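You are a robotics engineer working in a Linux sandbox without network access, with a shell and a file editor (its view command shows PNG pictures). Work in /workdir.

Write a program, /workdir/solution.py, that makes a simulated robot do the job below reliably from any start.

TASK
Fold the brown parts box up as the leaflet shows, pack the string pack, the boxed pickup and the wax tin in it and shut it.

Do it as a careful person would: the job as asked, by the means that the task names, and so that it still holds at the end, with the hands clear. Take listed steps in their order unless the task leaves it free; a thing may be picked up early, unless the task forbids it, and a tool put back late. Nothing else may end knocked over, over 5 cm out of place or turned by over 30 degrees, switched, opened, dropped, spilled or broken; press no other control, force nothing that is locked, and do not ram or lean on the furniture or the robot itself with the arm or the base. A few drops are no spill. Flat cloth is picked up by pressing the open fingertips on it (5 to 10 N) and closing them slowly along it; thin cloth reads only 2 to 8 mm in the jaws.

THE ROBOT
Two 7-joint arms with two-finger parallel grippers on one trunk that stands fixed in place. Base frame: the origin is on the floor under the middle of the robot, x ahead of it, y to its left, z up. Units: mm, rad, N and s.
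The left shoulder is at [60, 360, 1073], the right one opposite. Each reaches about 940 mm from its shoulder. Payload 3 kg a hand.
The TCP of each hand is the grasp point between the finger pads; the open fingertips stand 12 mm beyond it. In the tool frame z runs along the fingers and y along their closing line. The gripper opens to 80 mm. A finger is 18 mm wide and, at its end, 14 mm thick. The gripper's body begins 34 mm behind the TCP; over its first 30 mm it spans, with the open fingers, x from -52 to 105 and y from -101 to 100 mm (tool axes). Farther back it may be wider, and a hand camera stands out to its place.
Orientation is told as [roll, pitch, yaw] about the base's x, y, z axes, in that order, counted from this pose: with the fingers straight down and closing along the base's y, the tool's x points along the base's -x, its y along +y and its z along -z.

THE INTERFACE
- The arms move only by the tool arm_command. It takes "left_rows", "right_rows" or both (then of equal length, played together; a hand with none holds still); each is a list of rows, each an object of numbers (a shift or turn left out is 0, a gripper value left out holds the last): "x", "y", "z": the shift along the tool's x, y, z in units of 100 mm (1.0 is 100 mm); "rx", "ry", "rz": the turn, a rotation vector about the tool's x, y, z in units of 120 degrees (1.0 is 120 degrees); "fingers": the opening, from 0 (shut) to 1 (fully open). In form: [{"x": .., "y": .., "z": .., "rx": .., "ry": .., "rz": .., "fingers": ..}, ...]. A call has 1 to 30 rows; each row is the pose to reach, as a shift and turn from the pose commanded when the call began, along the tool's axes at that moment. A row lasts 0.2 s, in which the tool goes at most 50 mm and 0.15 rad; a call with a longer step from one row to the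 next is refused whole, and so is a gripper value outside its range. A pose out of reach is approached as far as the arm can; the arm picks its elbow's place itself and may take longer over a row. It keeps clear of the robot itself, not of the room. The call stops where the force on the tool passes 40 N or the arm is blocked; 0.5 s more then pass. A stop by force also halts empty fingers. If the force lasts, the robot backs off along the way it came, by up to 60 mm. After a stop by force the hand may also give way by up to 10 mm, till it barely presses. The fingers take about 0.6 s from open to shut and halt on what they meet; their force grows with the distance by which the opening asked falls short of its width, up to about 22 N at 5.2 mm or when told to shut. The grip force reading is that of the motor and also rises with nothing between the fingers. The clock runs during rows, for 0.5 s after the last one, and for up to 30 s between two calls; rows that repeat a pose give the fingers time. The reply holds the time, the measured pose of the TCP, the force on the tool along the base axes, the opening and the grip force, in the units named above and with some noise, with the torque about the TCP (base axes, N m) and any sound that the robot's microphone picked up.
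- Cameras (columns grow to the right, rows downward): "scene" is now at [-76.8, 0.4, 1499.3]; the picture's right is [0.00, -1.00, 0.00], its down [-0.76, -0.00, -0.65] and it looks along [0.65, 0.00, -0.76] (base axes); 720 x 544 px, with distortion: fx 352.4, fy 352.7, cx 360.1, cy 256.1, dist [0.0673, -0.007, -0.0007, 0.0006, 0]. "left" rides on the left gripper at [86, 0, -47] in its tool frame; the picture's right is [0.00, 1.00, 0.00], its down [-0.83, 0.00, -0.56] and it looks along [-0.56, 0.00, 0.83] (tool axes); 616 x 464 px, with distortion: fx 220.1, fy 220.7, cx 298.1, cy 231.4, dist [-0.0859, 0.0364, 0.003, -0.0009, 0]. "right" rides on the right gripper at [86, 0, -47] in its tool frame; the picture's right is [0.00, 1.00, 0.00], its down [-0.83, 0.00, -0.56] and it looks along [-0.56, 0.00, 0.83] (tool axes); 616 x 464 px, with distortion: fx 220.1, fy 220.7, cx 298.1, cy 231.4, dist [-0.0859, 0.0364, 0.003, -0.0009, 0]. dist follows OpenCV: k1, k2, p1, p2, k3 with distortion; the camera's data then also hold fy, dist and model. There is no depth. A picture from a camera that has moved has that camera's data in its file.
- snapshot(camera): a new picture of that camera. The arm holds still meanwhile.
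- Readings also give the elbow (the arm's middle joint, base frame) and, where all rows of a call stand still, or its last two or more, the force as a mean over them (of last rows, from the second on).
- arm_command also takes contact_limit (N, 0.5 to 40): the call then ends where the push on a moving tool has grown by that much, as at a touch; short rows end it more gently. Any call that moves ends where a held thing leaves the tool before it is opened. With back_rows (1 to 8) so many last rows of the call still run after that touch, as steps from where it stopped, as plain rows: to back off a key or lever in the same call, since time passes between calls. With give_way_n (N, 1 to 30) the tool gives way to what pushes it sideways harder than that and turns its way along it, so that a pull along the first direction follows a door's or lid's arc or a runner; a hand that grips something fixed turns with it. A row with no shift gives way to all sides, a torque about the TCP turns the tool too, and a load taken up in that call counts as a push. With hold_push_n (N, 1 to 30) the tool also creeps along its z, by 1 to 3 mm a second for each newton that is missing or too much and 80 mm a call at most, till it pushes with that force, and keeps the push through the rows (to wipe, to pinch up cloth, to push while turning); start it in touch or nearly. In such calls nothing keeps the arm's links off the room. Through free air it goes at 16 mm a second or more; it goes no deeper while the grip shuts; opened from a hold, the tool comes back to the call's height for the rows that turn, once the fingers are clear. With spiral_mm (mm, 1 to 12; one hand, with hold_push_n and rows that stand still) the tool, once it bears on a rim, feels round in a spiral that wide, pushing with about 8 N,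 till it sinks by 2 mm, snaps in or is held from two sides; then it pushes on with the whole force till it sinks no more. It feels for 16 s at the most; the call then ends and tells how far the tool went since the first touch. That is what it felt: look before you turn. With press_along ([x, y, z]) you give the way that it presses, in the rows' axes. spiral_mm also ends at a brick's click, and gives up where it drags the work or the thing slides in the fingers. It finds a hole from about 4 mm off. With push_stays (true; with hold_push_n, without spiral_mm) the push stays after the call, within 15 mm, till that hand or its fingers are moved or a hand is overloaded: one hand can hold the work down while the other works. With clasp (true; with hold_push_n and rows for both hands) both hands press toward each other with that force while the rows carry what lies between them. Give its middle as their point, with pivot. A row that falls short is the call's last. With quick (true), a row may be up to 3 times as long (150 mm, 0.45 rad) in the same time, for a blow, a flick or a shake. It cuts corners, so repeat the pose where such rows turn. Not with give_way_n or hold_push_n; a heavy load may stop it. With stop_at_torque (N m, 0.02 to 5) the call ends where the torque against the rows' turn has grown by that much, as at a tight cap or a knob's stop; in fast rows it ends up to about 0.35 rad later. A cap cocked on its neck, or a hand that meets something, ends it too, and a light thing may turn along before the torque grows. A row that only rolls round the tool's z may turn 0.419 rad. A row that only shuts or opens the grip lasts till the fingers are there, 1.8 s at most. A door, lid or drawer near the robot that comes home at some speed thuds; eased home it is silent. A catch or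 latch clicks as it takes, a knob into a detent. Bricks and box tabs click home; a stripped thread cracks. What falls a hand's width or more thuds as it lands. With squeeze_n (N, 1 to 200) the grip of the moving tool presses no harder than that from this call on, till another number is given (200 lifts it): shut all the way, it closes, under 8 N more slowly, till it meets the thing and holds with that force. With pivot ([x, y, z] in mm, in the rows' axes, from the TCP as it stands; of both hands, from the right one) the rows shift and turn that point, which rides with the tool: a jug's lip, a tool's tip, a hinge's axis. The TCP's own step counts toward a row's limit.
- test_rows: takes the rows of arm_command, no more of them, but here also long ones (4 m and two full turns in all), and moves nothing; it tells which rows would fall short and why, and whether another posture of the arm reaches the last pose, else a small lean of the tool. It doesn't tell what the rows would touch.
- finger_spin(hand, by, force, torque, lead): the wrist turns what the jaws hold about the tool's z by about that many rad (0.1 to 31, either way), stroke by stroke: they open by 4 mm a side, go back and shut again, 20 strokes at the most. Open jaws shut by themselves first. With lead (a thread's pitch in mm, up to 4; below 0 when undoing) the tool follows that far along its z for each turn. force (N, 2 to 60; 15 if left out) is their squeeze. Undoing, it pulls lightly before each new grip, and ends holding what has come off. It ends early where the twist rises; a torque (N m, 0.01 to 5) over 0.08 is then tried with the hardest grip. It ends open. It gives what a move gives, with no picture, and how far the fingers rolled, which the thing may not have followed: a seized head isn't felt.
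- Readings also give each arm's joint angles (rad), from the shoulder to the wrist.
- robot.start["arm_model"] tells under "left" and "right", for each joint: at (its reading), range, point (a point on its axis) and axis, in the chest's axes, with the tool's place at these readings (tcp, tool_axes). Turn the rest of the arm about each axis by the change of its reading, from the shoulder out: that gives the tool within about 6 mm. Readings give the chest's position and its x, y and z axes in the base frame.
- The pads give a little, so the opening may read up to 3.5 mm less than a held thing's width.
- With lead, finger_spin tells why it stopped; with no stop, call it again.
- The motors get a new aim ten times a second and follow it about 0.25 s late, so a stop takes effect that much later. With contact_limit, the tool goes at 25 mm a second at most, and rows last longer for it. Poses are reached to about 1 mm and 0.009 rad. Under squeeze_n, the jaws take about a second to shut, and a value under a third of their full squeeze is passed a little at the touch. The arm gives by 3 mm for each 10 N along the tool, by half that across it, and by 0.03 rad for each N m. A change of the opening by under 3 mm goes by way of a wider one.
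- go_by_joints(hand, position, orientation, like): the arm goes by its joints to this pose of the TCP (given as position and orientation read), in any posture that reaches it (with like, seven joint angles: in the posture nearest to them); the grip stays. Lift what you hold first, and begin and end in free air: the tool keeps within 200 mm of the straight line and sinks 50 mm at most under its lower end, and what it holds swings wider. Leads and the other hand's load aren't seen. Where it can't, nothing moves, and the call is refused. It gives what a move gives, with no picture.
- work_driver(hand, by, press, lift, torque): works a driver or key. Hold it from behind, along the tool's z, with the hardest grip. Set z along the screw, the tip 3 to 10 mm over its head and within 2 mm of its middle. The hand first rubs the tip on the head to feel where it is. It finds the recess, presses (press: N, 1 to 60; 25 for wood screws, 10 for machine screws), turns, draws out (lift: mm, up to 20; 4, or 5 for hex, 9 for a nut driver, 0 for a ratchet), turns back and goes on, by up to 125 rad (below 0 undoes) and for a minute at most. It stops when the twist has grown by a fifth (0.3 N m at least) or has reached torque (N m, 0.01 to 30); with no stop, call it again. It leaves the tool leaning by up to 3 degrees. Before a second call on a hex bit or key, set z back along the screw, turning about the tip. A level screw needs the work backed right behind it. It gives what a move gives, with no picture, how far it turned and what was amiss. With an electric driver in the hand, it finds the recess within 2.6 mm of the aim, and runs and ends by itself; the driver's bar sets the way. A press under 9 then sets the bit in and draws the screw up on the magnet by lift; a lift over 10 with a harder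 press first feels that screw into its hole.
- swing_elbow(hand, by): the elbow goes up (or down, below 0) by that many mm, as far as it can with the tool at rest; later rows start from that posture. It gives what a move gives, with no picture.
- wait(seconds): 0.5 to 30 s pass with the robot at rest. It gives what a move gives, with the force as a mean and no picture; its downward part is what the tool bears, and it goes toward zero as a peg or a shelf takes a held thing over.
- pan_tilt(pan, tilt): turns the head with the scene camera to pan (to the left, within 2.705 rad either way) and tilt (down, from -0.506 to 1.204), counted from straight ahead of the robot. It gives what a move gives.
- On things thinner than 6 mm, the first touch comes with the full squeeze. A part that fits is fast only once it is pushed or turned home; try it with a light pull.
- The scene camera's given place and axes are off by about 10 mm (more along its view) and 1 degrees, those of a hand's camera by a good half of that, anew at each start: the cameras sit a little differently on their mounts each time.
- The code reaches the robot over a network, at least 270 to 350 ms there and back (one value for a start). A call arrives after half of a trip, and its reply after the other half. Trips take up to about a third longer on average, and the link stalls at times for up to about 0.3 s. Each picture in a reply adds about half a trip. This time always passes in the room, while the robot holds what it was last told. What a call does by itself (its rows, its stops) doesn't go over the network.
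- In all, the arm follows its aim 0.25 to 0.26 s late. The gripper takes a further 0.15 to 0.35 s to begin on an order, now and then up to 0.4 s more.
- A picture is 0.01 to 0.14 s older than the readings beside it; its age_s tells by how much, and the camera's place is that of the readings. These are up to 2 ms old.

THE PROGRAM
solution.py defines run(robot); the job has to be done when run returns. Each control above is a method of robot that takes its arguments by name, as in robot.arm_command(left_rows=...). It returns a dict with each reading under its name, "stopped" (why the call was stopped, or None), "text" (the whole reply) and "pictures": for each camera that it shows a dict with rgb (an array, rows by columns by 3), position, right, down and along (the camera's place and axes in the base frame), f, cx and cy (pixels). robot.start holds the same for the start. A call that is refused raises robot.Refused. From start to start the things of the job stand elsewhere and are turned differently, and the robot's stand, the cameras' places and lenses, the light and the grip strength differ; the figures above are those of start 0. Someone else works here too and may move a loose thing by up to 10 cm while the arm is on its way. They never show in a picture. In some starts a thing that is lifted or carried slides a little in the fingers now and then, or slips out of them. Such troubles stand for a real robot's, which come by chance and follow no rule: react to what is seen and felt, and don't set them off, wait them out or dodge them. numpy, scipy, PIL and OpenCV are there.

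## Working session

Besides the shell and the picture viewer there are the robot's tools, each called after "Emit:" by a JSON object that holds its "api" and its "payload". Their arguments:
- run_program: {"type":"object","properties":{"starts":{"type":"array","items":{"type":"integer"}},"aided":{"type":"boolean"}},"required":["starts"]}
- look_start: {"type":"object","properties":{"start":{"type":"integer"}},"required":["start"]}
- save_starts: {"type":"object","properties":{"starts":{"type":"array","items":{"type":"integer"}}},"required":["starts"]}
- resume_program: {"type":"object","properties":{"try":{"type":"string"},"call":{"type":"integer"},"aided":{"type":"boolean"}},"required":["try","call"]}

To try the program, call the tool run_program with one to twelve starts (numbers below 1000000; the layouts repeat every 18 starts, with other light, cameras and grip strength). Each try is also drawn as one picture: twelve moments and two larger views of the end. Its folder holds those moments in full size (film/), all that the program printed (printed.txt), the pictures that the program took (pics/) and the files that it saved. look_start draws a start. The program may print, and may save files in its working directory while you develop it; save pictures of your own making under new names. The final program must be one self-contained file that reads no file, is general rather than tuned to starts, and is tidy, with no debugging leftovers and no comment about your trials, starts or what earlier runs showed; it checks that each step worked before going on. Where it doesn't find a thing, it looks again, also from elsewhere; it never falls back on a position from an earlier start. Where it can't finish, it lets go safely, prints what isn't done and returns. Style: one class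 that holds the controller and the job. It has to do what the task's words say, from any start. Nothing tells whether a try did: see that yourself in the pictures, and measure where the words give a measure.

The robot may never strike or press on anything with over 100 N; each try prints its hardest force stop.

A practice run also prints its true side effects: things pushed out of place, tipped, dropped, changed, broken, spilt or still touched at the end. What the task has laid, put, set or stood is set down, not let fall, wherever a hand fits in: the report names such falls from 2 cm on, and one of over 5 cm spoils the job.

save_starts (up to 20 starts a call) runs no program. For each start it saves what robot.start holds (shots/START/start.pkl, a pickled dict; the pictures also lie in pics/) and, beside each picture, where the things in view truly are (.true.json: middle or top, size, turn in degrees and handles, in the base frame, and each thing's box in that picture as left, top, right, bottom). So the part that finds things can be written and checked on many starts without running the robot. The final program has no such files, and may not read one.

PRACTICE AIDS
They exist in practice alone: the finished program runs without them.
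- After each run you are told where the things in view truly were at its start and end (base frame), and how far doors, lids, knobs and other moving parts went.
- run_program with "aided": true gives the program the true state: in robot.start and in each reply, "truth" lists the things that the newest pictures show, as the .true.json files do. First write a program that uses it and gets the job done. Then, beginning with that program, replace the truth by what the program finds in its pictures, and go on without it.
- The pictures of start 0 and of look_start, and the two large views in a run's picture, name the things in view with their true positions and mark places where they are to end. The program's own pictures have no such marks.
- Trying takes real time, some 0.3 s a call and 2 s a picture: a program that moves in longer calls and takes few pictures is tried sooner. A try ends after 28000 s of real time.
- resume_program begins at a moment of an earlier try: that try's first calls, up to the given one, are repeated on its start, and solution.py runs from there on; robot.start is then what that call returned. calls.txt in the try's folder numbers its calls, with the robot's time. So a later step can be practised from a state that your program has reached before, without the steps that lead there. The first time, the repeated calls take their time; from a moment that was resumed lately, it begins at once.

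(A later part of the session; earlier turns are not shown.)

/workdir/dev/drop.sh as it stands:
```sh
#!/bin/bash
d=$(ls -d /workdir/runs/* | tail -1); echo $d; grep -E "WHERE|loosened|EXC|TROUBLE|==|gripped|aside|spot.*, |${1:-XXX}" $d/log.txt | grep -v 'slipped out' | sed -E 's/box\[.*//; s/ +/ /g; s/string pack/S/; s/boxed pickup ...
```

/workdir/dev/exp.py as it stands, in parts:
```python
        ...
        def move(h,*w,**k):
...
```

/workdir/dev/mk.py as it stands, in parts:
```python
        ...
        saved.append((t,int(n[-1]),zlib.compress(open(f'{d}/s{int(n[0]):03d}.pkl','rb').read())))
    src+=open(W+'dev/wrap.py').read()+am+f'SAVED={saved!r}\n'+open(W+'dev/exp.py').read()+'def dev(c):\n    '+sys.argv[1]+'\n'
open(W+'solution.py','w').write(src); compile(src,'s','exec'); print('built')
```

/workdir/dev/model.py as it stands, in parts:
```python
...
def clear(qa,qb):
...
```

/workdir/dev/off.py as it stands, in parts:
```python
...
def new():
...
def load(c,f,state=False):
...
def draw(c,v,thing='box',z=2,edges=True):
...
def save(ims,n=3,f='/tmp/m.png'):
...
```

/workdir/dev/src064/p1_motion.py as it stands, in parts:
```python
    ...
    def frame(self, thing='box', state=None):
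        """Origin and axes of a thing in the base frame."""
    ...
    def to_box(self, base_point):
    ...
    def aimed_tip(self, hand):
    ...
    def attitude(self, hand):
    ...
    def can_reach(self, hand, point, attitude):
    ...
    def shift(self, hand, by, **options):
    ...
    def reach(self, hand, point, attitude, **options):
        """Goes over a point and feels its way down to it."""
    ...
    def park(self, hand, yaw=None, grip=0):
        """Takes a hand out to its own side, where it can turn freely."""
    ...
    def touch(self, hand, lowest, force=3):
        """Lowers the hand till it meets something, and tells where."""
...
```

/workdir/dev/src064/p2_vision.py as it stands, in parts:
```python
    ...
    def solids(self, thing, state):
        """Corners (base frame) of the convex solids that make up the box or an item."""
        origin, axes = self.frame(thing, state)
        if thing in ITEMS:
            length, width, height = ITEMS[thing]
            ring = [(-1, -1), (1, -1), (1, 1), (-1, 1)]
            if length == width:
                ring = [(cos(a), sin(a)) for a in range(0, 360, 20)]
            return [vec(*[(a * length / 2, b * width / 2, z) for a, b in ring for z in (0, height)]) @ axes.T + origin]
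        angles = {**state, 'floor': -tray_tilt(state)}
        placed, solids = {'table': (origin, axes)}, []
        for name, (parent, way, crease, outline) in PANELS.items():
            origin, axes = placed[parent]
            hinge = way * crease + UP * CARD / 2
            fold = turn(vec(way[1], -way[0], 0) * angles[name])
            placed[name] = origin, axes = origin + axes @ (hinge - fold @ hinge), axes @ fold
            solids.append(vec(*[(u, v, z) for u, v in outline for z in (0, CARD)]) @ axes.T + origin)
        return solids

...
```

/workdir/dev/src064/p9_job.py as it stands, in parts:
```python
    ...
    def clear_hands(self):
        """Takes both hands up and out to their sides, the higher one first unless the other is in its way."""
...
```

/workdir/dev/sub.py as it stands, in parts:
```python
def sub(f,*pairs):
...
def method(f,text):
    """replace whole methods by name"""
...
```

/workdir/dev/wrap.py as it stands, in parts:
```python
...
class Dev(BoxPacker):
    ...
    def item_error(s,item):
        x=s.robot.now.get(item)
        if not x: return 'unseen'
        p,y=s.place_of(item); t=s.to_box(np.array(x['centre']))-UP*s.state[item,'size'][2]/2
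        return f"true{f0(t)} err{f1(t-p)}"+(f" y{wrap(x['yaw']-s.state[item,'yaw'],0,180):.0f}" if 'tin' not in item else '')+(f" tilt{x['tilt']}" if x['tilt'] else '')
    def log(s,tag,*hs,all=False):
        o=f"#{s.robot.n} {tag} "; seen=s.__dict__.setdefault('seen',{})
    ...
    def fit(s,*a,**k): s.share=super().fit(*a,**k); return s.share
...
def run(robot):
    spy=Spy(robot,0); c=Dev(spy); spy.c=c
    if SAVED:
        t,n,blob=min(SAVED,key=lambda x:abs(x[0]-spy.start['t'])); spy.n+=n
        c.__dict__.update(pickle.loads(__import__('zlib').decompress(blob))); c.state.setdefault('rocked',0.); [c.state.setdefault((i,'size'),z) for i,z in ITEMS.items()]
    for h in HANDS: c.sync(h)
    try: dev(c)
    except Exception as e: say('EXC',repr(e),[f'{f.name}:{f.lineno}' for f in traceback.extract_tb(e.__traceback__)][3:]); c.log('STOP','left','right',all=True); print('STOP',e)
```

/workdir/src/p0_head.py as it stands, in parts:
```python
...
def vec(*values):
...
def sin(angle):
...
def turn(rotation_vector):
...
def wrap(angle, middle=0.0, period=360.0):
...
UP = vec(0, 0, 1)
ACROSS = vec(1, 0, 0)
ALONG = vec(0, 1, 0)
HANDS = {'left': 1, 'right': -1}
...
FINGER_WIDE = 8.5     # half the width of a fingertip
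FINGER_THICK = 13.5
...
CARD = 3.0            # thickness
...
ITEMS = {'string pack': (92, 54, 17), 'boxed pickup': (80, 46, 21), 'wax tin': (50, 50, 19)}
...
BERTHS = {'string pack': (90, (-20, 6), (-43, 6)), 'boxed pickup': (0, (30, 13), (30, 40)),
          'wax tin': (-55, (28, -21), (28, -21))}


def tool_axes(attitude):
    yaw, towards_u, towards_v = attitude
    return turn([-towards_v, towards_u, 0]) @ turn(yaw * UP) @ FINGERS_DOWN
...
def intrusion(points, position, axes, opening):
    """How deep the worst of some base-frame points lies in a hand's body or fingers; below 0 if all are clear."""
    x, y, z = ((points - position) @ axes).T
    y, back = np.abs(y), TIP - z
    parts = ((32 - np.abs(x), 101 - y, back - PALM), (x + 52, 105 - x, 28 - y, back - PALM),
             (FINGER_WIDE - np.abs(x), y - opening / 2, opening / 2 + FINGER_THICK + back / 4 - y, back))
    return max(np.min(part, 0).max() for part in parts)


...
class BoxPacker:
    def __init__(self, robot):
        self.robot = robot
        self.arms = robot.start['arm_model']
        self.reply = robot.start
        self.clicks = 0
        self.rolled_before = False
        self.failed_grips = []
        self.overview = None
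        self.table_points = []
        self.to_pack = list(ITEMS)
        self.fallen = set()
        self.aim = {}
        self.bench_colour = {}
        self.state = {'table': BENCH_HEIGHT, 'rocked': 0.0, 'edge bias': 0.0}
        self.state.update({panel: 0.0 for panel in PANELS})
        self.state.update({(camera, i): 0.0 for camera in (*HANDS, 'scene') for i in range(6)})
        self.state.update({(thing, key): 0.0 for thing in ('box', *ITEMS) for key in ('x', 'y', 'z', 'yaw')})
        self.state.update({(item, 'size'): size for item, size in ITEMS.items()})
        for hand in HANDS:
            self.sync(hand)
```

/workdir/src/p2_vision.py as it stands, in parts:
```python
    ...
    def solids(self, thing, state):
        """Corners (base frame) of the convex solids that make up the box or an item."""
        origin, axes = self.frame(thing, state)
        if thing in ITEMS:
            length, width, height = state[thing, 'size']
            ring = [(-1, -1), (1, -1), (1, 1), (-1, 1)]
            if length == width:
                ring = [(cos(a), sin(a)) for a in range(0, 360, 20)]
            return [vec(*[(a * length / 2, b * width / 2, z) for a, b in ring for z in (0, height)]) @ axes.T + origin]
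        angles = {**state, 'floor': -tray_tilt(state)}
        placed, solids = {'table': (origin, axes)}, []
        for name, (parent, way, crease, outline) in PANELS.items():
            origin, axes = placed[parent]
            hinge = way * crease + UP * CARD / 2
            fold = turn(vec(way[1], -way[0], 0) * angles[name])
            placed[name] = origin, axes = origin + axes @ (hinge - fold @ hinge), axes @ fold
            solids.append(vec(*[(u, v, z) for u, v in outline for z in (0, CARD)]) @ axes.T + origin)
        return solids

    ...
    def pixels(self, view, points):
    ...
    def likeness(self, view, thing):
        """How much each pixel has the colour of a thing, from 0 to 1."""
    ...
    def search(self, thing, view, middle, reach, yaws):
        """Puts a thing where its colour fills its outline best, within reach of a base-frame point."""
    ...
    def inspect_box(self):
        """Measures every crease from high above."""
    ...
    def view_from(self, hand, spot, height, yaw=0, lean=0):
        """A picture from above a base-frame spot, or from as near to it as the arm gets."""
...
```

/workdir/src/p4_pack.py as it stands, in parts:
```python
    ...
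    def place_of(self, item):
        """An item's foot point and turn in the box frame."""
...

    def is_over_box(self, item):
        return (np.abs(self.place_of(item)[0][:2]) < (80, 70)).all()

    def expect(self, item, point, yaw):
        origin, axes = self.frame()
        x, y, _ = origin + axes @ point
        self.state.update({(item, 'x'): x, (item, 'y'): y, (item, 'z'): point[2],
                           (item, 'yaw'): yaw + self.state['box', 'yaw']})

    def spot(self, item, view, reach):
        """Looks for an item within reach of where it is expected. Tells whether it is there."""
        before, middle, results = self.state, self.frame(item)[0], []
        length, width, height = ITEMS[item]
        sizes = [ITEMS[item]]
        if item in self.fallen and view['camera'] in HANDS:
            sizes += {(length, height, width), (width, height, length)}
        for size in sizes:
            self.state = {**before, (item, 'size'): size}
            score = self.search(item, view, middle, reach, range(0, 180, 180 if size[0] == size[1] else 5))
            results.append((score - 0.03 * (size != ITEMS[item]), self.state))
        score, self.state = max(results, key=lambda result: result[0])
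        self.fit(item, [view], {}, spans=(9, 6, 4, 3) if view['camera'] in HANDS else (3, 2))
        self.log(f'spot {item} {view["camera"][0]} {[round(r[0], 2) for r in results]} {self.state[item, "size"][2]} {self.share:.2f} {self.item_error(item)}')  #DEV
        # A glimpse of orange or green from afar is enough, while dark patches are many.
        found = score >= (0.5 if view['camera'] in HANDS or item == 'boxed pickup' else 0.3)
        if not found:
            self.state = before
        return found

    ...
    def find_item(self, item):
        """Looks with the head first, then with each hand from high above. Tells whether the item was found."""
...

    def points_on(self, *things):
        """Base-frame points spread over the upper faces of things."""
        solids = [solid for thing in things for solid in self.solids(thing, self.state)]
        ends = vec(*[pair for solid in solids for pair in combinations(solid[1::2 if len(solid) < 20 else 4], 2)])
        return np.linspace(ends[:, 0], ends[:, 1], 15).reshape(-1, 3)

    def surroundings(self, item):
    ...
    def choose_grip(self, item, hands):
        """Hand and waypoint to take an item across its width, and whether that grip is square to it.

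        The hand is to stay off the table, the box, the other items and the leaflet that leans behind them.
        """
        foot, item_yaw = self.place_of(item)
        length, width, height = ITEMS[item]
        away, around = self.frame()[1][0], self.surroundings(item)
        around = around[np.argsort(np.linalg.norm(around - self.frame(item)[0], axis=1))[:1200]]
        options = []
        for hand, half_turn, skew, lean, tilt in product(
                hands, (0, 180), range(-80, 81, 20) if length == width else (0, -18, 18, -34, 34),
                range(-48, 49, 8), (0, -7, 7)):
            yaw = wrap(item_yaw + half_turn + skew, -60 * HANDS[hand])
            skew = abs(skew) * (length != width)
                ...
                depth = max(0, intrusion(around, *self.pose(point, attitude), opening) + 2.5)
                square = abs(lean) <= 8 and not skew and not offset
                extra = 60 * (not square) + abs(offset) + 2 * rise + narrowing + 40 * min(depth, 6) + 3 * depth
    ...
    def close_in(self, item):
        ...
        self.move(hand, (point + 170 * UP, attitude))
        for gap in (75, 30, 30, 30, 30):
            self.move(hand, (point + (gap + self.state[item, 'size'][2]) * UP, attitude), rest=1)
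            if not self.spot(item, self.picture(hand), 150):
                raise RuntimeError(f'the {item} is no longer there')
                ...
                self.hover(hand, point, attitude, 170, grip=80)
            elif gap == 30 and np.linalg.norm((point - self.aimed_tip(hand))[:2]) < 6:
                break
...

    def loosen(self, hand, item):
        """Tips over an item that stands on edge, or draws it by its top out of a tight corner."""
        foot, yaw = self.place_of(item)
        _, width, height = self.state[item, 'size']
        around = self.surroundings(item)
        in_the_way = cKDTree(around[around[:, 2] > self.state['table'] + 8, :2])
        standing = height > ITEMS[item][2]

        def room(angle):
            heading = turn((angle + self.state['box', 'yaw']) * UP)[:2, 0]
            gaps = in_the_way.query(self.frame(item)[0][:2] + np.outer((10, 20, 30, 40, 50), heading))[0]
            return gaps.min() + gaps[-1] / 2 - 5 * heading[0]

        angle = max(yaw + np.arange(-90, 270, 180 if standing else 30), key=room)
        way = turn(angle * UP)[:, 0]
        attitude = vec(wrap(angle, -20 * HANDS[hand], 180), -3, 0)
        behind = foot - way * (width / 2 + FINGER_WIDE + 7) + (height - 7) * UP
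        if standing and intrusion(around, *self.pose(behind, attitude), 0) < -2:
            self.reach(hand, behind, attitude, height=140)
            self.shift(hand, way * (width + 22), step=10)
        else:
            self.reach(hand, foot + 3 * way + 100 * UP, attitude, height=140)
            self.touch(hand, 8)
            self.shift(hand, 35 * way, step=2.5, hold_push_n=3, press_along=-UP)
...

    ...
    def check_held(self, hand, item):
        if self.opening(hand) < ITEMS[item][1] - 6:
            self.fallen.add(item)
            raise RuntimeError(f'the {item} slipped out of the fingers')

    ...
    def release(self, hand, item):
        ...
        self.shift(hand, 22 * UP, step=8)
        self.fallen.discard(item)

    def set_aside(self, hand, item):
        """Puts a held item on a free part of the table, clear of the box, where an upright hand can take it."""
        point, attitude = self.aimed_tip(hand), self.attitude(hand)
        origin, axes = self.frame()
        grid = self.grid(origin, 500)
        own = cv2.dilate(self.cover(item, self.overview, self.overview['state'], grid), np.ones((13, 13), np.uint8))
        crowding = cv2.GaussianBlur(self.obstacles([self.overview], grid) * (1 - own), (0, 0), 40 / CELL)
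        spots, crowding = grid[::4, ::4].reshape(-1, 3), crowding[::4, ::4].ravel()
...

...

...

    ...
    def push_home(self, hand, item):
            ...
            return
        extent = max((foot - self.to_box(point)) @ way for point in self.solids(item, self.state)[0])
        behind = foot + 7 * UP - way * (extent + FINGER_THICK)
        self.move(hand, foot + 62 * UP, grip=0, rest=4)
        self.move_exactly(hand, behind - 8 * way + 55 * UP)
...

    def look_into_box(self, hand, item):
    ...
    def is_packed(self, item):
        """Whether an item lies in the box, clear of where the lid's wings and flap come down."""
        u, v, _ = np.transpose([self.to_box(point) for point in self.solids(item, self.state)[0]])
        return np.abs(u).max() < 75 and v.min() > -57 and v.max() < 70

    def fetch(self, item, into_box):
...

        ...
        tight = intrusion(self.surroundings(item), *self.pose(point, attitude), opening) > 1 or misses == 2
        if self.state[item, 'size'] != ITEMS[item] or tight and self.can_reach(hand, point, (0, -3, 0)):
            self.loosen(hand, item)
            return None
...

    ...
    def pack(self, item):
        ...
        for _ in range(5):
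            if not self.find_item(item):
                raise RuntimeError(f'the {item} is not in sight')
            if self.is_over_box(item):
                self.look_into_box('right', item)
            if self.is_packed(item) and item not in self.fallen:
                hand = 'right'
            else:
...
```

```bash
cd /workdir; cp -r src dev/src067; grep -n "'size'" src/*.py | cut -c1-140; cat > /tmp/e.py <<'E'
from sub import *
sub('p0',"""        self.state.update({(thing, key): 0.0 for thing in ('box', *ITEMS) for key in ('x', 'y', 'z', 'yaw')})
        self.state.update({(item, 'size'): size for item, size in ITEMS.items()})
""","""        self.state.update(dict.fromkeys(product(('box', *ITEMS), ('x', 'y', 'z', 'yaw', 'pitch', 'roll')), 0.0))
""","self.fallen = set()","self.fallen = {}",
"""(28, -21), (28, -21))}
""","""(28, -21), (28, -21))}
# Ways in which an item can come to lie when it falls: pitch about its width, roll about its length.
STANCES = ([(pitch, 0) for pitch in (0, -20, 20, -45, 45, -65, 65, 90)]
           + [(0, roll) for roll in (1, -25, 25, -55, 55, 90)])
""")
sub('p2',"""            length, width, height = state[thing, 'size']
""","""            length, width, height = ITEMS[thing]
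""","""            return [vec(*[(a * length / 2, b * width / 2, z) for a, b in ring for z in (0, height)]) @ axes.T + origin]
""","""            axes = axes @ turn(state[thing, 'roll'] * ACROSS) @ turn(state[thing, 'pitch'] * ALONG)
            corners = vec(*[(a * length, b * width, z) for a, b in ring for z in (-height, height)]) / 2
            return [corners @ axes.T + origin + UP * height / 2]
""")
sub('p4',"""                           (item, 'yaw'): yaw + self.state['box', 'yaw']})
""","""                           (item, 'yaw'): yaw + self.state['box', 'yaw'], (item, 'pitch'): 0, (item, 'roll'): 0})
""","""    def is_over_box(self, item):""","""    def corners_of(self, item):
        origin, axes = self.frame()
        return (self.solids(item, self.state)[0] - origin) @ axes

    def is_tilted(self, item):
        return np.hypot(self.state[item, 'pitch'], self.state[item, 'roll']) > 8

    def is_over_box(self, item):""",
"""    def points_on(self, *things):""","""    def examine(self, hand, item):
        \"\"\"Works out from three pictures how a fallen item has come to lie. Tells whether it is there at all.\"\"\"
        before, middle, results = self.state, self.frame(item)[0], []
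        ground = self.state['table'] + CARD * self.is_over_box(item)
        views = [self.view_from(hand, middle[:2] + offset, 140, lean=22) for offset in ((60, 0), (90, -60), (30, 60))]
        self.park(hand)
        for pitch, roll in STANCES:
            self.state = {**before, (item, 'pitch'): pitch, (item, 'roll'): roll}
            self.state[item, 'z'] += ground - self.solids(item, self.state)[0][:, 2].min()
            self.search(item, views[0], middle, 60, range(0, 180, 10))
            freedom = {(item, key): 12 for key in ('z', 'pitch', 'roll') if pitch or roll}
            results.append((self.fit(item, views, freedom, (14, 10, 6, 4, 3)) - 0.1 * bool(freedom), self.state))
        share, self.state = max(results, key=lambda result: result[0])
        self.log(f'examine {item} {[int(100 * r[0]) for r in results]} {self.item_error(item)}')  #DEV
        return share > 0.35

    def find_fallen(self, item):
        \"\"\"Looks for a fallen item, first between where it last lay and the box. Tells whether it was found.\"\"\"
        self.expect(item, self.place_of(item)[0] * (0.5, 0.5, 0), 0)
        middle = self.frame(item)[0]
        hand = 'left' if middle[1] > 0 else 'right'
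        self.search(item, self.view_from(hand, middle[:2] + (60, 0), 260, lean=22), middle, 180, range(0, 180, 10))
        return self.examine(hand, item) or self.find_item(item) and self.examine(hand, item)

    def points_on(self, *things):""",
"""        for hand, half_turn, skew, lean, tilt in product(
                hands, (0, 180), range(-80, 81, 20) if length == width else (0, -18, 18, -34, 34),
                range(-48, 49, 8), (0, -7, 7)):
""","""        for hand, half_turn, skew, lean, tilt in product(hands, (0, 180), skews, leans, (0, -7, 7)):
""",
"""        options = []
        for hand, half""","""        skews, offsets = (range(-80, 81, 20), [0]) if length == width else ((0, -18, 18, -34, 34), (0, -20, 20))
        leans, options = range(-48, 49, 8), []
        if self.is_tilted(item):
            pitch, skews, offsets, leans = self.state[item, 'pitch'], [0], [0], leans[4:-4]
            foot = foot - (turn(item_yaw * UP) @ turn(pitch * ALONG))[:, 0] * sin(pitch) * (length - 50) / 2
        for hand, half""",
"square = abs(lean) <= 8 and not skew and not offset","square = abs(lean) <= 8 and not (skew or offset or self.is_tilted(item))",
"""            self.move(hand, (point + (gap + self.state[item, 'size'][2]) * UP, attitude), rest=1)
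""","""            self.move(hand, (vec(*point[:2], self.corners_of(item)[:, 2].max() + gap), attitude), rest=1)
""","for gap in (75, 30, 30, 30, 30):","for gap in (80, 36, 36, 36, 36):","elif gap == 30 and","elif gap == 36 and",
"self.fallen.add(item)","self.fallen[item] = 0","self.fallen.discard(item)","self.fallen.pop(item, None)",
"""        point, attitude = self.aimed_tip(hand), self.attitude(hand)
        origin, axes = self.frame()
        grid = self.grid(origin, 500)
""","""        point, attitude = self.aimed_tip(hand), self.attitude(hand)
        attitude[1:] -= 0.35 * self.state[item, 'pitch'] * turn(self.place_of(item)[1] * UP)[:2, 0]
        origin, axes = self.frame()
        grid = self.grid(origin, 500)
""",
"""        extent = max((foot - self.to_box(point)) @ way for point in self.solids(item, self.state)[0])
        behind = foot + 7 * UP - way * (extent + FINGER_THICK)
""","""        behind = foot + 7 * UP - way * (((foot - self.corners_of(item)) @ way).max() + FINGER_THICK)
""",
"""        u, v, _ = np.transpose([self.to_box(point) for point in self.solids(item, self.state)[0]])
        return np.abs(u).max() < 75 and v.min() > -57 and v.max() < 70
""","""        u, v, z = self.corners_of(item).T
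        return np.abs(u).max() < 75 and v.min() > -57 and v.max() < 70 and z.max() < 45
""",
"""        if self.state[item, 'size'] != ITEMS[item] or tight and self.can_reach(hand, point, (0, -3, 0)):
""","""        if abs(self.state[item, 'roll']) > 35 or tight and self.can_reach(hand, point, (0, -3, 0)):
""",
"""            if not self.find_item(item):
                raise RuntimeError(f'the {item} is not in sight')
            if self.is_over_box(item):
                self.look_into_box('right', item)
            if self.is_packed(item) and item not in self.fallen:
""","""            if not (self.find_fallen if item in self.fallen else self.find_item)(item):
                raise RuntimeError(f'the {item} is not in sight')
            if item in self.fallen:
                self.fallen[item] += 1
            elif self.is_over_box(item):
                self.look_into_box('right', item)
            # What has fallen into the box is taken up and laid in properly, unless that fails time and again.
            if self.is_packed(item) and self.fallen.get(item, 6) > 5:
""")
method('p4','''
    def spot(self, item, view, reach):
        """Looks for an item within reach of where it is expected. Tells whether it is there."""
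        before, (length, width, _) = dict(self.state), ITEMS[item]
        yaws = [self.state[item, 'yaw']] if length == width or self.is_tilted(item) else range(0, 180, 5)
        score = self.search(item, view, self.frame(item)[0], reach, yaws)
        self.fit(item, [view], {}, spans=(9, 6, 4, 3) if view['camera'] in HANDS else (3, 2))
        self.log(f'spot {item} {view["camera"][0]} {score:.2f} {self.share:.2f} {self.item_error(item)}')  #DEV
        # A glimpse of orange or green from afar is enough, while dark patches are many.
        found = score >= (0.5 if view['camera'] in HANDS or item == 'boxed pickup' else 0.3)
        if not found:
            self.state = before
        return found
''')
method('p4','''
    def loosen(self, hand, item):
        """Draws an item by its top out of a tight corner, or off its edge."""
        corners, around = self.corners_of(item), self.surroundings(item)
        top = corners[corners[:, 2] > corners[:, 2].max() - 12].mean(0)
        in_the_way = cKDTree(around[around[:, 2] > self.state['table'] + 8, :2])

        def room(angle):
            heading = turn((angle + self.state['box', 'yaw']) * UP)[:2, 0]
            gaps = in_the_way.query(self.frame(item)[0][:2] + np.outer((10, 20, 30, 40, 50), heading))[0]
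            return gaps.min() + gaps[-1] / 2 - 5 * heading[0]

        on_edge = abs(self.state[item, 'roll']) > 35
        angle = max(self.place_of(item)[1] + np.arange(-90, 270, 180 if on_edge else 30), key=room)
        way = turn(angle * UP)[:, 0]
        self.reach(hand, vec(*top[:2], 105) + 3 * way, (wrap(angle, -20 * HANDS[hand], 180), -3, 0), height=140)
        self.touch(hand, 8)
        self.shift(hand, (35 + 20 * on_edge) * way, step=2.5, hold_push_n=3, press_along=-UP)
        self.log(f'loosened {top} {angle:.0f}', hand)  #DEV
        self.fallen.setdefault(item, 0)
        self.clear_hands()
        self.inspect_box()
''')
sub('dev/wrap.py',"s.state[item,'size'][2]/2","ITEMS[item][2]/2",
"""+(f" tilt{x['tilt']}" if x['tilt'] else '')
    def log""","""+(f" tilt{x['tilt']}" if x['tilt'] else '')+(f" p{s.state[item,'pitch']:.0f} r{s.state[item,'roll']:.0f}" if s.state[item,'pitch'] else '')
    def log""",
"[c.state.setdefault((i,'size'),z) for i,z in ITEMS.items()]","[c.state.setdefault(k,0.) for k in product(ITEMS,('pitch','roll'))]; c.fallen=dict(c.fallen)")
E
dev/py /tmp/e.py; sed -i 's/spot.\*, |/examine|spot.*tilt|/' dev/drop.sh; dev/mk.py "expE(c,(8,-4,20),(12,-6,3),(-8,10,2))" 064_start1007:483
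```

```text
src/p0_head.py:137:        self.state.update({(item, 'size'): size for item, size in ITEMS.items()})
src/p2_vision.py:7:            length, width, height = state[thing, 'size']
src/p4_pack.py:24:            self.state = {**before, (item, 'size'): size}
src/p4_pack.py:123:            self.move(hand, (point + (gap + self.state[item, 'size'][2]) * UP, attitude), rest=1)
src/p4_pack.py:136:        _, width, height = self.state[item, 'size']
src/p4_pack.py:313:        if self.state[item, 'size'] != ITEMS[item] or tight and self.can_reach(hand, point, (0, -3, 0)):
built
```

Emit:
{"api": "resume_program", "payload": {"try": "064_start1007", "call": 483, "aided": true}}

```text
start 1007: the program ran to its end; ended at 1418 s after 195 calls; force stops 0; side effects: none; picture: runs/068_start1007/film.png
truly, at the start (base frame, mm): brown parts box middle [482.0, 0.0, 741.0], turned 13.0 degrees; string pack middle [689.0, 166.0, 748.0], turned -60.0 degrees; brown parts box inside top [481.0, 2.0, 743.0], turned 13.0 degrees; boxed pickup middle [734.0, 19.0, 750.0], turned -88.0 degrees; wax tin middle [728.0, -135.0, 749.0], turned -3.0 degrees; brown parts box inner wall middle [516.0, -148.0, 741.0], turned to 0.0 degrees (shut 90.0, open 0.0); brown parts box wall top middle [510.0, -121.0, 741.0], turned to -0.0 degrees (shut 90.0, open 0.0); brown parts box right lid wing middle [531.0, 207.0, 741.0], turned to 0.0 degrees (shut 90.0, open 0.0); brown parts box right back ear middle [563.0, 117.0, 741.0], turned to 0.0 degrees (shut 90.0, open 0.0); brown parts box right front ear middle [607.0, -71.0, 741.0], turned to -0.0 degrees (shut 90.0, open 0.0); brown parts box front wall middle [504.0, -94.0, 741.0], turned to -0.0 degrees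 (shut 90.0, open 0.0); brown parts box lid middle [439.0, 182.0, 741.0], turned to 0.0 degrees (shut 90.0, open 0.0); brown parts box back wall middle [460.0, 94.0, 741.0], turned to -0.0 degrees (shut 90.0, open 0.0); brown parts box right side middle [585.0, 24.0, 741.0], turned to -0.0 degrees (shut 90.0, open 0.0); brown parts box left front ear middle [401.0, -119.0, 741.0], turned to -0.0 degrees (shut 90.0, open 0.0); brown parts box lid flap middle [419.0, 266.0, 741.0], turned to 0.0 degrees (shut 90.0, open 0.0)
truly, at the end (base frame, mm): brown parts box middle [503.0, 31.0, 741.0], turned 10.0 degrees; string pack middle [609.0, 66.0, 748.0], turned -80.0 degrees; brown parts box inside top [503.0, 33.0, 743.0], turned 10.0 degrees; boxed pickup middle [734.0, 19.0, 750.0], turned -88.0 degrees; wax tin middle [728.0, -135.0, 749.0], turned -3.0 degrees; brown parts box lid flap middle [463.0, 257.0, 857.0], turned to 49.9 degrees (shut 90.0, open 0.0); brown parts box lid middle [473.0, 198.0, 803.0], turned to -0.8 degrees (shut 90.0, open 0.0); brown parts box right lid wing middle [550.0, 205.0, 820.0], turned to 92.2 degrees (shut 90.0, open 0.0); brown parts box left lid wing middle [399.0, 178.0, 820.0], turned to 91.6 degrees (shut 90.0, open 0.0); brown parts box back wall middle [487.0, 122.0, 755.0], turned to 32.4 degrees (shut 90.0, open 0.0); brown parts box right back ear middle [545.0, 108.0, 766.0], turned to 90.2 degrees (shut 90.0, open 0.0); brown parts box left back ear middle [438.0, 88.0, 766.0], turned to 90.6 degrees (shut 90.0, open 0.0); pin block middle [768.0, 465.0, 749.0], turned -90.0 degrees; brown parts box wall top middle [516.0, -36.0, 791.0], turned to 90.1 degrees (shut 90.0, open 0.0); brown parts box front wall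 middle [516.0, -39.0, 766.0], turned to 89.4 degrees (shut 90.0, open 0.0); brown parts box inner wall middle [515.0, -32.0, 766.0], turned to 89.0 degrees (shut 90.0, open 0.0)
truly, parts that move: brown parts box inner wall turns from 90 (shut) to 0 (open) degrees: 0 at the start, 0 to 89 on the way, 89 at the end; brown parts box wall top turns from 90 (shut) to 0 (open) degrees: -0 at the start, -0 to 90.3 on the way, 90.1 at the end; brown parts box right lid wing turns from 90 (shut) to 0 (open) degrees: 0 at the start, 0 to 92.3 on the way, 92.2 at the end; brown parts box right back ear turns from 90 (shut) to 0 (open) degrees: 0 at the start, 0 to 90.3 on the way, 90.2 at the end; brown parts box right front ear turns from 90 (shut) to 0 (open) degrees: -0 at the start, -0 to 89.6 on the way, 89.6 at the end; brown parts box front wall turns from 90 (shut) to 0 (open) degrees: -0 at the start, -0 to 89.4 on the way, 89.4 at the end; brown parts box lid turns from 90 (shut) to 0 (open) degrees: 0 at the start, -0.8 to 0 on the way, -0.8 at the end; brown parts box back wall turns from 90 (shut) to 0 (open) degrees: -0 at the start, -0 to 32.6 on the way, 32.4 at the end
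pack string pack: the string pack slipped out of the fingers
pack string pack: the string pack slipped out of the fingers
pack string pack: the string pack slipped out of the fingers
pack string pack: the box is not seen where it should be
pack string pack: the box is not seen where it should be
pack string pack: the box is not seen where it should be
FAILED pack_string_pack
```

```bash
cd /workdir; dev/drop.sh
```

```text
/workdir/runs/068_start1007
#495 gripped 52.2 [-71.3 -6.6 -2.2] L[206 94 8] F[0 -0 -0] g52 
WHERE drop8 S [137 10 8] tilt 180 yaw -85 
#521 examine S [100, 90, 90, 90, 90, 39, 37, 23, 90, 90, 90, 84, 76, 45] true[136 11 -0] err[0.6 -1.0 -0.4] y0 tilt180 
#526 spot S l 0.90 1.00 true[136 11 -0] err[0.3 -1.3 -0.4] y0 tilt180 
#528 spot S l 0.91 1.00 true[136 11 -0] err[0.4 -1.1 -0.4] y0 tilt180 
#532 gripped 52.2 [-85.2 7. 0.6] L[136 12 8] F[-0 0 0] g52 
WHERE drop-4 S [135 13 8] tilt 0 yaw -86 
#558 examine S [61, 51, 51, 50, 51, 15, 18, 30, 51, 50, 51, 41, 42, 29] true[139 14 -0] err[0.8 -0.2 -0.4] y0 
#569 gripped 51.9 [-85.6 0. 0. ] L[138 14 9] F[1 0 1] g52 
WHERE drop20 S [108 14 8] tilt 0 yaw -90 
#595 examine S [46, 35, 40, 34, 36, 14, 20, 19, 38, 38, 38, 36, 34, 32] true[111 15 -0] err[0.9 -0.3 -0.4] y0 
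#606 gripped 55.0 [-90.1 0. -0. ] L[109 13 9] F[-0 -0 -1] g55 
TROUBLE RuntimeError('the box is not seen where it should be') ['pack_string_pack:1469', 'pack:1458', 'fetch:1429', '<lambda>:1803', 'put_in:1801', 'put_in:1360', 'look:1
#637 gripped 54.6 [-89.7 0. 0. ] L[110 16 9] F[0 -0 -0] g55 
TROUBLE RuntimeError('the box is not seen where it should be') ['pack_string_pack:1469', 'pack:1458', 'fetch:1429', '<lambda>:1803', 'put_in:1801', 'put_in:1360', 'look:1
#667 gripped 55.2 [-89.8 0. 0. ] L[109 16 10] F[0 0 -1] g55 
TROUBLE RuntimeError('the box is not seen where it should be') ['pack_string_pack:1469', 'pack:1458', 'fetch:1429', '<lambda>:1803', 'put_in:1801', 'put_in:1360', 'look:1
```

```bash
cd /workdir; sed -n '/^#595/,/^#625/p' runs/068_start1007/log.txt | cut -c1-200; ls runs/068_start1007/v6[0-2]*; cat > /tmp/v.py <<'E'
from off import *
c=new(); ims=[]
for f in sys.argv[2:]:
    v=load(c,W+f'runs/{sys.argv[1]}/v{f}.pkl',True); ims.append(draw(c,v,z=1))
save(ims,min(3,len(ims)))
E
cat dev/py; ls runs/068_start1007/v5[5-9]*
```

```text
#595 examine string pack [46, 35, 40, 34, 36, 14, 20, 19, 38, 38, 38, 36, 34, 32] true[111 15 -0] err[0.9 -0.3 -0.4] y0 box[-1.0 -0.5]y0.1 
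#595 grip string pack left [110.   14.9   9. ] [-90.1   0.   -0. ] box[-1.0 -0.5]y0.1 
#600 spot string pack l 0.91 0.99 true[111 15 -0] err[1.5 -0.3 -0.4] y0 box[-1.0 -0.5]y0.1 
#602 spot string pack l 0.91 0.94 true[111 15 -0] err[1.1 0.0 -0.4] y0 box[-1.0 -0.5]y0.1 
#606 gripped 55.0 [-90.1   0.   -0. ] L[109 13 9] F[-0 -0 -1] g55 box[1.1 0.1]y0.1t1 
#607 carried [72, 72, 72, 72, 72, 72, 72, 58, 71] L[-21 6 70] F[-0 0 -0] g55 box[-128.7 -7.6]y0.1t1 
#609 look l q=0.00  box[-128.7 -7.6]y0.1t1 
#610 carried [71, 58, 72, 72, 72, 72, 72, 72] L[110 14 71] F[-1 0 -0] g55 box[2.1 -0.1]y0.1t1 
#612 down L[109 14 9] F[-1 -1 -0] g55 box[1.1 0.1]y0.1t1 
TROUBLE RuntimeError('the box is not seen where it should be') ['pack_string_pack:1469', 'pack:1458', 'fetch:1429', '<lambda>:1803', 'put_in:1801', 'put_in:1360', 'look:1719', 'look:624']
#614 at L[109 14 31] F[-1 1 0] g60 R[-131 -413 200] F[1 0 -0] g0 box[1.1 0.1]y-0.4 Ns=89 Fs=89 NBe=91 FBe=90 F=89 T=90 I=89 B=32 Lid=-1 Nw=92 Fw=92 
#621 look l q=0.98 rocked:0/0 F:89/89 T:89/90 I:92/89 B:26/32 Lid:6/-1 Fl:47/50 Ns:87/89 NFe:90/0 NBe:92/91 Nw:92/92 Fs:90/89 FFe:90/0 FBe:92/90 Fw:90/92 box[0.3 -0.6]y0.2 
#625 spot string pack s 0.31 0.14 true[110 15 -0] err[-21.0 -0.1 -0.4] y6 box[0.3 -0.6]y0.2 
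runs/068_start1007/v600.pkl
runs/068_start1007/v602.pkl
runs/068_start1007/v609.pkl
runs/068_start1007/v621.pkl
runs/068_start1007/v625.pkl
#!/bin/bash
cd /workdir/dev; PYTHONPATH=$PYTHONPATH:/workdir/dev python3 "$@"
runs/068_start1007/v550.pkl
runs/068_start1007/v552.pkl
runs/068_start1007/v554.pkl
runs/068_start1007/v556.pkl
runs/068_start1007/v563.pkl
runs/068_start1007/v565.pkl
runs/068_start1007/v574.pkl
runs/068_start1007/v581.pkl
runs/068_start1007/v587.pkl
runs/068_start1007/v589.pkl
runs/068_start1007/v591.pkl
runs/068_start1007/v593.pkl
```

```bash
cd /workdir; cat > /tmp/v.py <<'E'
from off import *
c=new(); ims=[]; item=[i for i in ITEMS if i.startswith(sys.argv[2])][0]
for f in sys.argv[3:]:
    v=load(c,W+f'runs/{sys.argv[1]}/v{f}.pkl',True); x,y=c.pixels(v,np.array(v['truth'][item]['centre'])).astype(int)
    L=np.repeat((c.likeness(v,item)*255).astype(np.uint8)[...,None],3,2)
    cr=lambda im:cv2.resize(cv2.getRectSubPix(im,(200,150),(float(x),float(y))),None,fx=1.5,fy=1.5)
    ims.append(np.vstack([cr(v['rgb']),cr(L)]))
save(ims,len(ims))
E
dev/py /tmp/v.py 068_start1007 s 552 589 591 593
```

```text
(no output)
```

View /tmp/m.png

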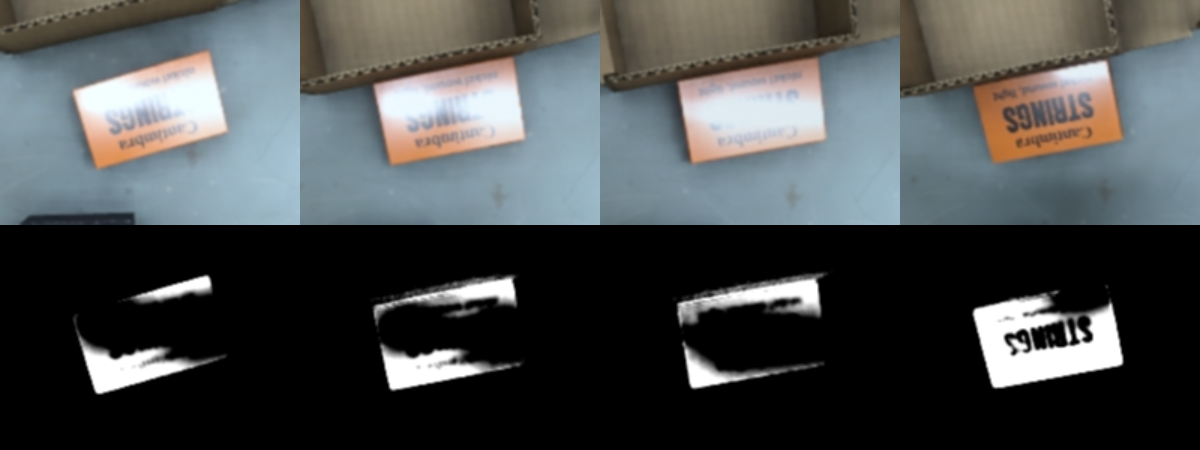

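```bash
cd /workdir; cat > /tmp/e.py <<'E'
from sub import *
sub('p0',"(FINGER_WIDE - np.abs(x), y - opening / 2, opening / 2 + FINGER_THICK + back / 4 - y, back))","(FINGER_WIDE - np.abs(x), opening / 2 + FINGER_THICK + back / 4 - y, back))",
"lies in a hand's body or fingers; below 0 if all are clear.","lies in a hand or its jaws; below 0 if all are clear.")
sub('p4',"before, middle, results = self.state, self.frame(item)[0], []","before, middle, results = dict(self.state), self.frame(item)[0], []",
"""        views = [self.view_from(hand, middle[:2] + offset, 140, lean=22) for offset in ((60, 0), (90, -60), (30, 60))]
        self.park(hand)
""","""        # From straight above, the lamps glare on the labels.
        views = [self.view_from(hand, middle[:2] + offset, 140, lean=22)
                 for offset in ((40, -95), (150, 0), (40, 95))[::-HANDS[hand]]]
        self.park(hand)
        clearest = max(views, key=lambda view: self.search(item, view, middle, 60, range(0, 180, 10)))
""","self.search(item, views[0], middle, 60,","self.search(item, clearest, middle, 60,",
"self.view_from(hand, middle[:2] + (60, 0), 260, lean=22), middle, 180, range(0, 180, 10))","view, middle, 180, range(0, 180, 10))",
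"""        hand = 'left' if middle[1] > 0 else 'right'
""","""        hand = 'left' if middle[1] > 0 else 'right'
        view = self.view_from(hand, middle[:2] + (60, -120), 260, lean=22)
""")
E
dev/py /tmp/e.py; dev/mk.py "expE(c,(20,14,-20),(12,-6,3),(-8,10,2))" 064_start1007:483
```

```text
built
```

Emit:
{"api": "resume_program", "payload": {"try": "064_start1007", "call": 483, "aided": true}}

```text
start 1007: the program ran to its end; ended at 1714 s after 341 calls; force stops 0; side effects: string pack was let fall 3 cm into its place; picture: runs/069_start1007/film.png
truly, at the start (base frame, mm): brown parts box middle [482.0, 0.0, 741.0], turned 13.0 degrees; string pack middle [689.0, 166.0, 748.0], turned -60.0 degrees; brown parts box inside top [481.0, 2.0, 743.0], turned 13.0 degrees; boxed pickup middle [734.0, 19.0, 750.0], turned -88.0 degrees; wax tin middle [728.0, -135.0, 749.0], turned -3.0 degrees; brown parts box inner wall middle [516.0, -148.0, 741.0], turned to 0.0 degrees (shut 90.0, open 0.0); brown parts box wall top middle [510.0, -121.0, 741.0], turned to -0.0 degrees (shut 90.0, open 0.0); brown parts box right lid wing middle [531.0, 207.0, 741.0], turned to 0.0 degrees (shut 90.0, open 0.0); brown parts box right back ear middle [563.0, 117.0, 741.0], turned to 0.0 degrees (shut 90.0, open 0.0); brown parts box right front ear middle [607.0, -71.0, 741.0], turned to -0.0 degrees (shut 90.0, open 0.0); brown parts box front wall middle [504.0, -94.0, 741.0], turned to -0.0 degrees (shut 90.0, open 0.0); brown parts box lid middle [439.0, 182.0, 741.0], turned to 0.0 degrees (shut 90.0, open 0.0); brown parts box back wall middle [460.0, 94.0, 741.0], turned to -0.0 degrees (shut 90.0, open 0.0); brown parts box right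 side middle [585.0, 24.0, 741.0], turned to -0.0 degrees (shut 90.0, open 0.0); brown parts box left front ear middle [401.0, -119.0, 741.0], turned to -0.0 degrees (shut 90.0, open 0.0); brown parts box lid flap middle [419.0, 266.0, 741.0], turned to 0.0 degrees (shut 90.0, open 0.0)
truly, at the end (base frame, mm): brown parts box middle [493.0, 20.0, 741.0], turned 20.0 degrees; string pack middle [521.0, 35.0, 751.0], turned -59.0 degrees; brown parts box inside top [493.0, 22.0, 743.0], turned 20.0 degrees; boxed pickup middle [734.0, 19.0, 750.0], turned -88.0 degrees; wax tin middle [728.0, -135.0, 749.0], turned -3.0 degrees; brown parts box lid flap middle [412.0, 238.0, 853.0], turned to 49.9 degrees (shut 90.0, open 0.0); brown parts box right lid wing middle [508.0, 201.0, 818.0], turned to 92.1 degrees (shut 90.0, open 0.0); brown parts box lid middle [434.0, 181.0, 800.0], turned to -1.3 degrees (shut 90.0, open 0.0); brown parts box left lid wing middle [364.0, 148.0, 818.0], turned to 91.5 degrees (shut 90.0, open 0.0); brown parts box back wall middle [461.0, 107.0, 754.0], turned to 31.3 degrees (shut 90.0, open 0.0); brown parts box right back ear middle [521.0, 103.0, 766.0], turned to 90.2 degrees (shut 90.0, open 0.0); locating pin middle [746.0, 465.0, 762.0], turned 90.0 degrees; brown parts box left back ear middle [419.0, 65.0, 766.0], turned to 90.6 degrees (shut 90.0, open 0.0); pin block middle [768.0, 465.0, 749.0], turned -90.0 degrees; locating pin middle [790.0, 465.0, 762.0], turned 90.0 degrees; brown parts box wall top middle [517.0, -44.0, 791.0], turned to 90.2 degrees (shut 90.0, open 0.0)
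truly, parts that move: brown parts box inner wall turns from 90 (shut) to 0 (open) degrees: 0 at the start, 0 to 88.9 on the way, 88.9 at the end; brown parts box wall top turns from 90 (shut) to 0 (open) degrees: -0 at the start, -0 to 90.3 on the way, 90.2 at the end; brown parts box right lid wing turns from 90 (shut) to 0 (open) degrees: 0 at the start, 0 to 92.3 on the way, 92.1 at the end; brown parts box right back ear turns from 90 (shut) to 0 (open) degrees: 0 at the start, 0 to 90.3 on the way, 90.2 at the end; brown parts box right front ear turns from 90 (shut) to 0 (open) degrees: -0 at the start, -0 to 89.6 on the way, 89.6 at the end; brown parts box front wall turns from 90 (shut) to 0 (open) degrees: -0 at the start, -0 to 89.4 on the way, 89.4 at the end; brown parts box lid turns from 90 (shut) to 0 (open) degrees: 0 at the start, -1.3 to 0 on the way, -1.3 at the end; brown parts box back wall turns from 90 (shut) to 0 (open) degrees: -0 at the start, -0 to 32.4 on the way, 31.3 at the end
pack string pack: the string pack slipped out of the fingers
pack string pack: the string pack slipped out of the fingers
pack string pack: the string pack slipped out of the fingers
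pack string pack: the string pack is not between the fingers
pack string pack: the string pack is not between the fingers
pack string pack: the fingers do not get behind the string pack
FAILED pack_string_pack
```

```bash
cd /workdir; dev/drop.sh
```

```text
/workdir/runs/069_start1007
#495 gripped 52.6 [-71.4 -6.6 -2.2] L[206 96 9] F[0 0 0] g53 
WHERE drop20 S [156 16 8] tilt 180 yaw -85 
#521 examine S [100, 90, 90, 89, 89, 29, 15, 27, 90, 88, 89, 79, 78, 41] true[156 18 -0] err[-0.1 -0.4 -0.4] y-1 tilt180 
#526 spot S l 0.90 1.00 true[156 18 -0] err[-0.3 -0.6 -0.4] y-1 tilt180 
#528 spot S l 0.90 1.00 true[156 18 -0] err[-0.4 -0.5 -0.4] y-1 tilt180 
#532 gripped 52.0 [-84.1 0. 0. ] L[157 20 9] F[-0 0 -1] g52 
WHERE drop14 S [151 19 8] tilt 0 yaw -86 
#558 examine S [88, 78, 78, 18, 23, 4, 7, 15, 78, 76, 78, 66, 67, 29] true[151 19 -0] err[0.1 -0.7 -0.4] y0 
#569 gripped 52.1 [-85.9 0. 0. ] L[150 20 8] F[0 0 0] g52 
WHERE drop-20 S [56 8 28] tilt 47 yaw -90 
#596 examine S [37, 50, 37, 13, 15, 18, 10, 1, 76, 75, 38, 75, 15, 2] true[55 8 20] err[-0.3 -1.0 -1.8] y1 tilt47 p-1 r-47 
#601 spot S l 0.92 0.99 true[55 8 20] err[-0.5 -1.3 -1.8] y1 tilt47 p-1 r-47 
#603 spot S l 0.91 0.83 true[55 8 20] err[-1.1 -1.2 -1.8] y1 tilt47 p-1 r-47 
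#610 loosened [72.8 24.1 51.9] 179 L[14 25 20] F[1 -1 4] g0 
#632 examine S [75, 65, 65, 6, 16, 19, 11, 6, 65, 58, 65, 57, 52, 1] true[47 8 3] err[0.1 -1.5 -0.4] y0 
#646 loosened [46.8 8.8 20. ] 180 L[10 9 20] F[1 -0 2] g0 
#668 examine S [85, 75, 75, 15, 16, 19, 17, 4, 75, 75, 65, 65, 62, 0] true[35 9 3] err[0.4 -1.0 -0.4] y-0 
#679 gripped 0.0 [-123.6 -5.8 3.9] L[24 -7 19] F[-1 -1 14] g0 
TROUBLE RuntimeError('the S is not between the fingers') ['pack_string_pack:1473', 'pack:1462', 'fetch:1429', 'take:1284']
#701 examine S [86, 77, 77, 29, 20, 23, 17, 4, 77, 53, 77, 50, 67, 0] true[50 6 3] err[0.1 -1.1 -0.4] y-0 
#715 loosened [49.8 5.9 20. ] 176 L[11 9 20] F[0 1 4] g0 
#737 examine S [0, -10, -10, -10, -10, -10, -10, -10, -10, -10, -10, -10, -10, -10] true[34 7 3] err[-250.2 -81.2 2.6] y-25 
#746 examine S [98, 88, 88, 55, 20, 22, 19, 0, 88, 88, 88, 39, 75, 1] true[34 7 3] err[0.8 -1.1 -0.4] y-1 
#760 gripped 0.0 [-60. -6.1 -3.5] L[24 25 20] F[-1 -1 12] g0 
TROUBLE RuntimeError('the S is not between the fingers') ['pack_string_pack:1473', 'pack:1462', 'fetch:1429', 'take:1284']
#781 examine S [87, 78, 78, 22, 14, 7, 24, 1, 78, 78, 78, 65, 53, 0] true[45 6 3] err[0.6 -1.1 -0.4] y-1 
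#795 loosened [44.6 7.1 20. ] 190 L[7 0 21] F[1 0 2] g0 
#817 examine S [98, 88, 88, 20, 19, 9, 20, 0, 88, 88, 88, 88, 65, 0] true[29 3 3] err[0.4 -1.5 -0.4] y-1 
TROUBLE RuntimeError('the fingers do not get behind the S') ['pack_string_pack:1473', 'pack:1467', 'push_home:1393']
```

```bash
cd /workdir; ls runs/069_start1007/v7[23]*; cat > /tmp/w.py <<'E'
from off import *
c=new(); ims=[]; item=[i for i in ITEMS if i.startswith(sys.argv[2])][0]
for f in sys.argv[3:]:
    v=load(c,W+f'runs/{sys.argv[1]}/v{f}.pkl',True)
    L=np.repeat((c.likeness(v,item)*255).astype(np.uint8)[...,None],3,2)
    ims+=[v['rgb'],L]
save(ims,2)
E
dev/py /tmp/w.py 069_start1007 s 729
```

```text
runs/069_start1007/v723.pkl
runs/069_start1007/v729.pkl
runs/069_start1007/v731.pkl
runs/069_start1007/v733.pkl
runs/069_start1007/v735.pkl
runs/069_start1007/v738.pkl
```

View /tmp/m.png

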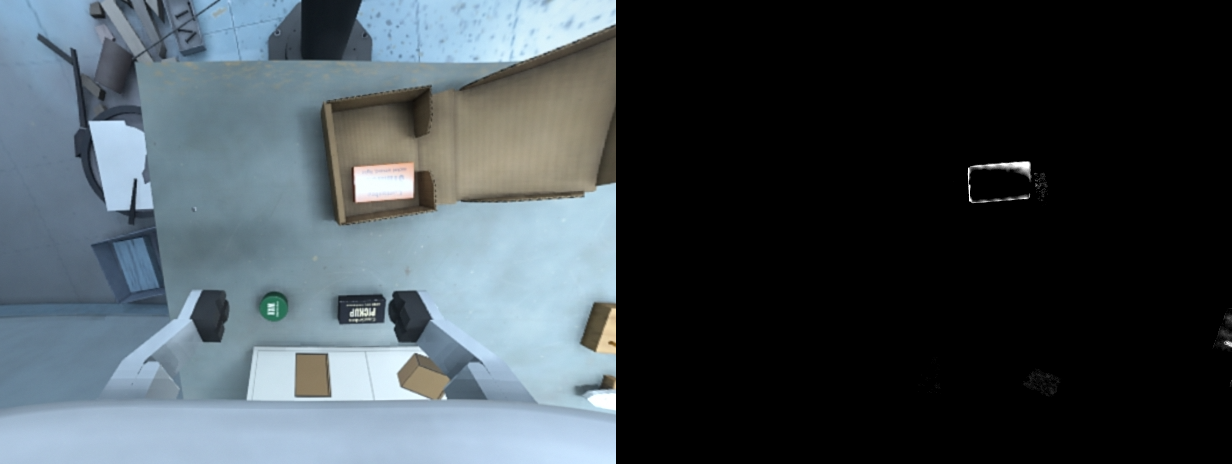

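```bash
cd /workdir; for i in "string pack" "boxed pickup" "wax tin"; do echo $i; grep -H "spot $i" runs/05[26]*/log.txt runs/06[14]*/log.txt | python3 -c "
import sys,re,pickle
r=[]
for l in sys.stdin:
    m=re.match(r'(runs/\S+)/log.txt:#(\d+) spot \D+ ([\d.]+) ([\d.]+)',l)
    if not m: continue
    try: cam=pickle.load(open(f'{m[1]}/v{int(m[2]):03d}.pkl','rb'))['camera']
    except Exception as e: continue
    r.append((cam=='scene',float(m[3]),m[1][5:],m[2]))
for s in (False,True):
    q=sorted(x[1:] for x in r if x[0]==s); print(' scene' if s else ' hand',len(q),q[:6],q[len(q)//2][0])
"; done
```

```text
string pack
 hand 124 [(0.54, '052_start0', '492'), (0.6, '061_start42', '530'), (0.71, '056_start34', '507'), (0.72, '052_start16', '508'), (0.72, '056_start19', '494'), (0.74, '061_start53', '550')] 0.9
 scene 82 [(0.61, '061_start45', '491'), (0.65, '052_start5', '462'), (0.66, '052_start5', '459'), (0.67, '056_start27', '498'), (0.71, '056_start19', '460'), (0.71, '056_start19', '463')] 0.85
boxed pickup
 hand 131 [(0.58, '052_start0', '527'), (0.61, '061_start48', '525'), (0.66, '056_start31', '512'), (0.66, '064_start29', '556'), (0.67, '052_start0', '502'), (0.68, '061_start47', '585')] 0.77
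 scene 92 [(0.34, '061_start47', '567'), (0.54, '061_start42', '498'), (0.54, '061_start43', '513'), (0.55, '061_start42', '535'), (0.55, '061_start43', '552'), (0.56, '052_start2', '500')] 0.66
wax tin
 hand 128 [(0.6, '061_start47', '597'), (0.67, '061_start48', '592'), (0.72, '061_start47', '627'), (0.77, '052_start0', '556'), (0.77, '056_start27', '616'), (0.77, '061_start46', '642')] 0.85
 scene 97 [(0.38, '064_start1004', '570'), (0.75, '061_start42', '571'), (0.76, '052_start8', '496'), (0.76, '061_start42', '499'), (0.76, '061_start46', '525'), (0.76, '061_start46', '617')] 0.81
```

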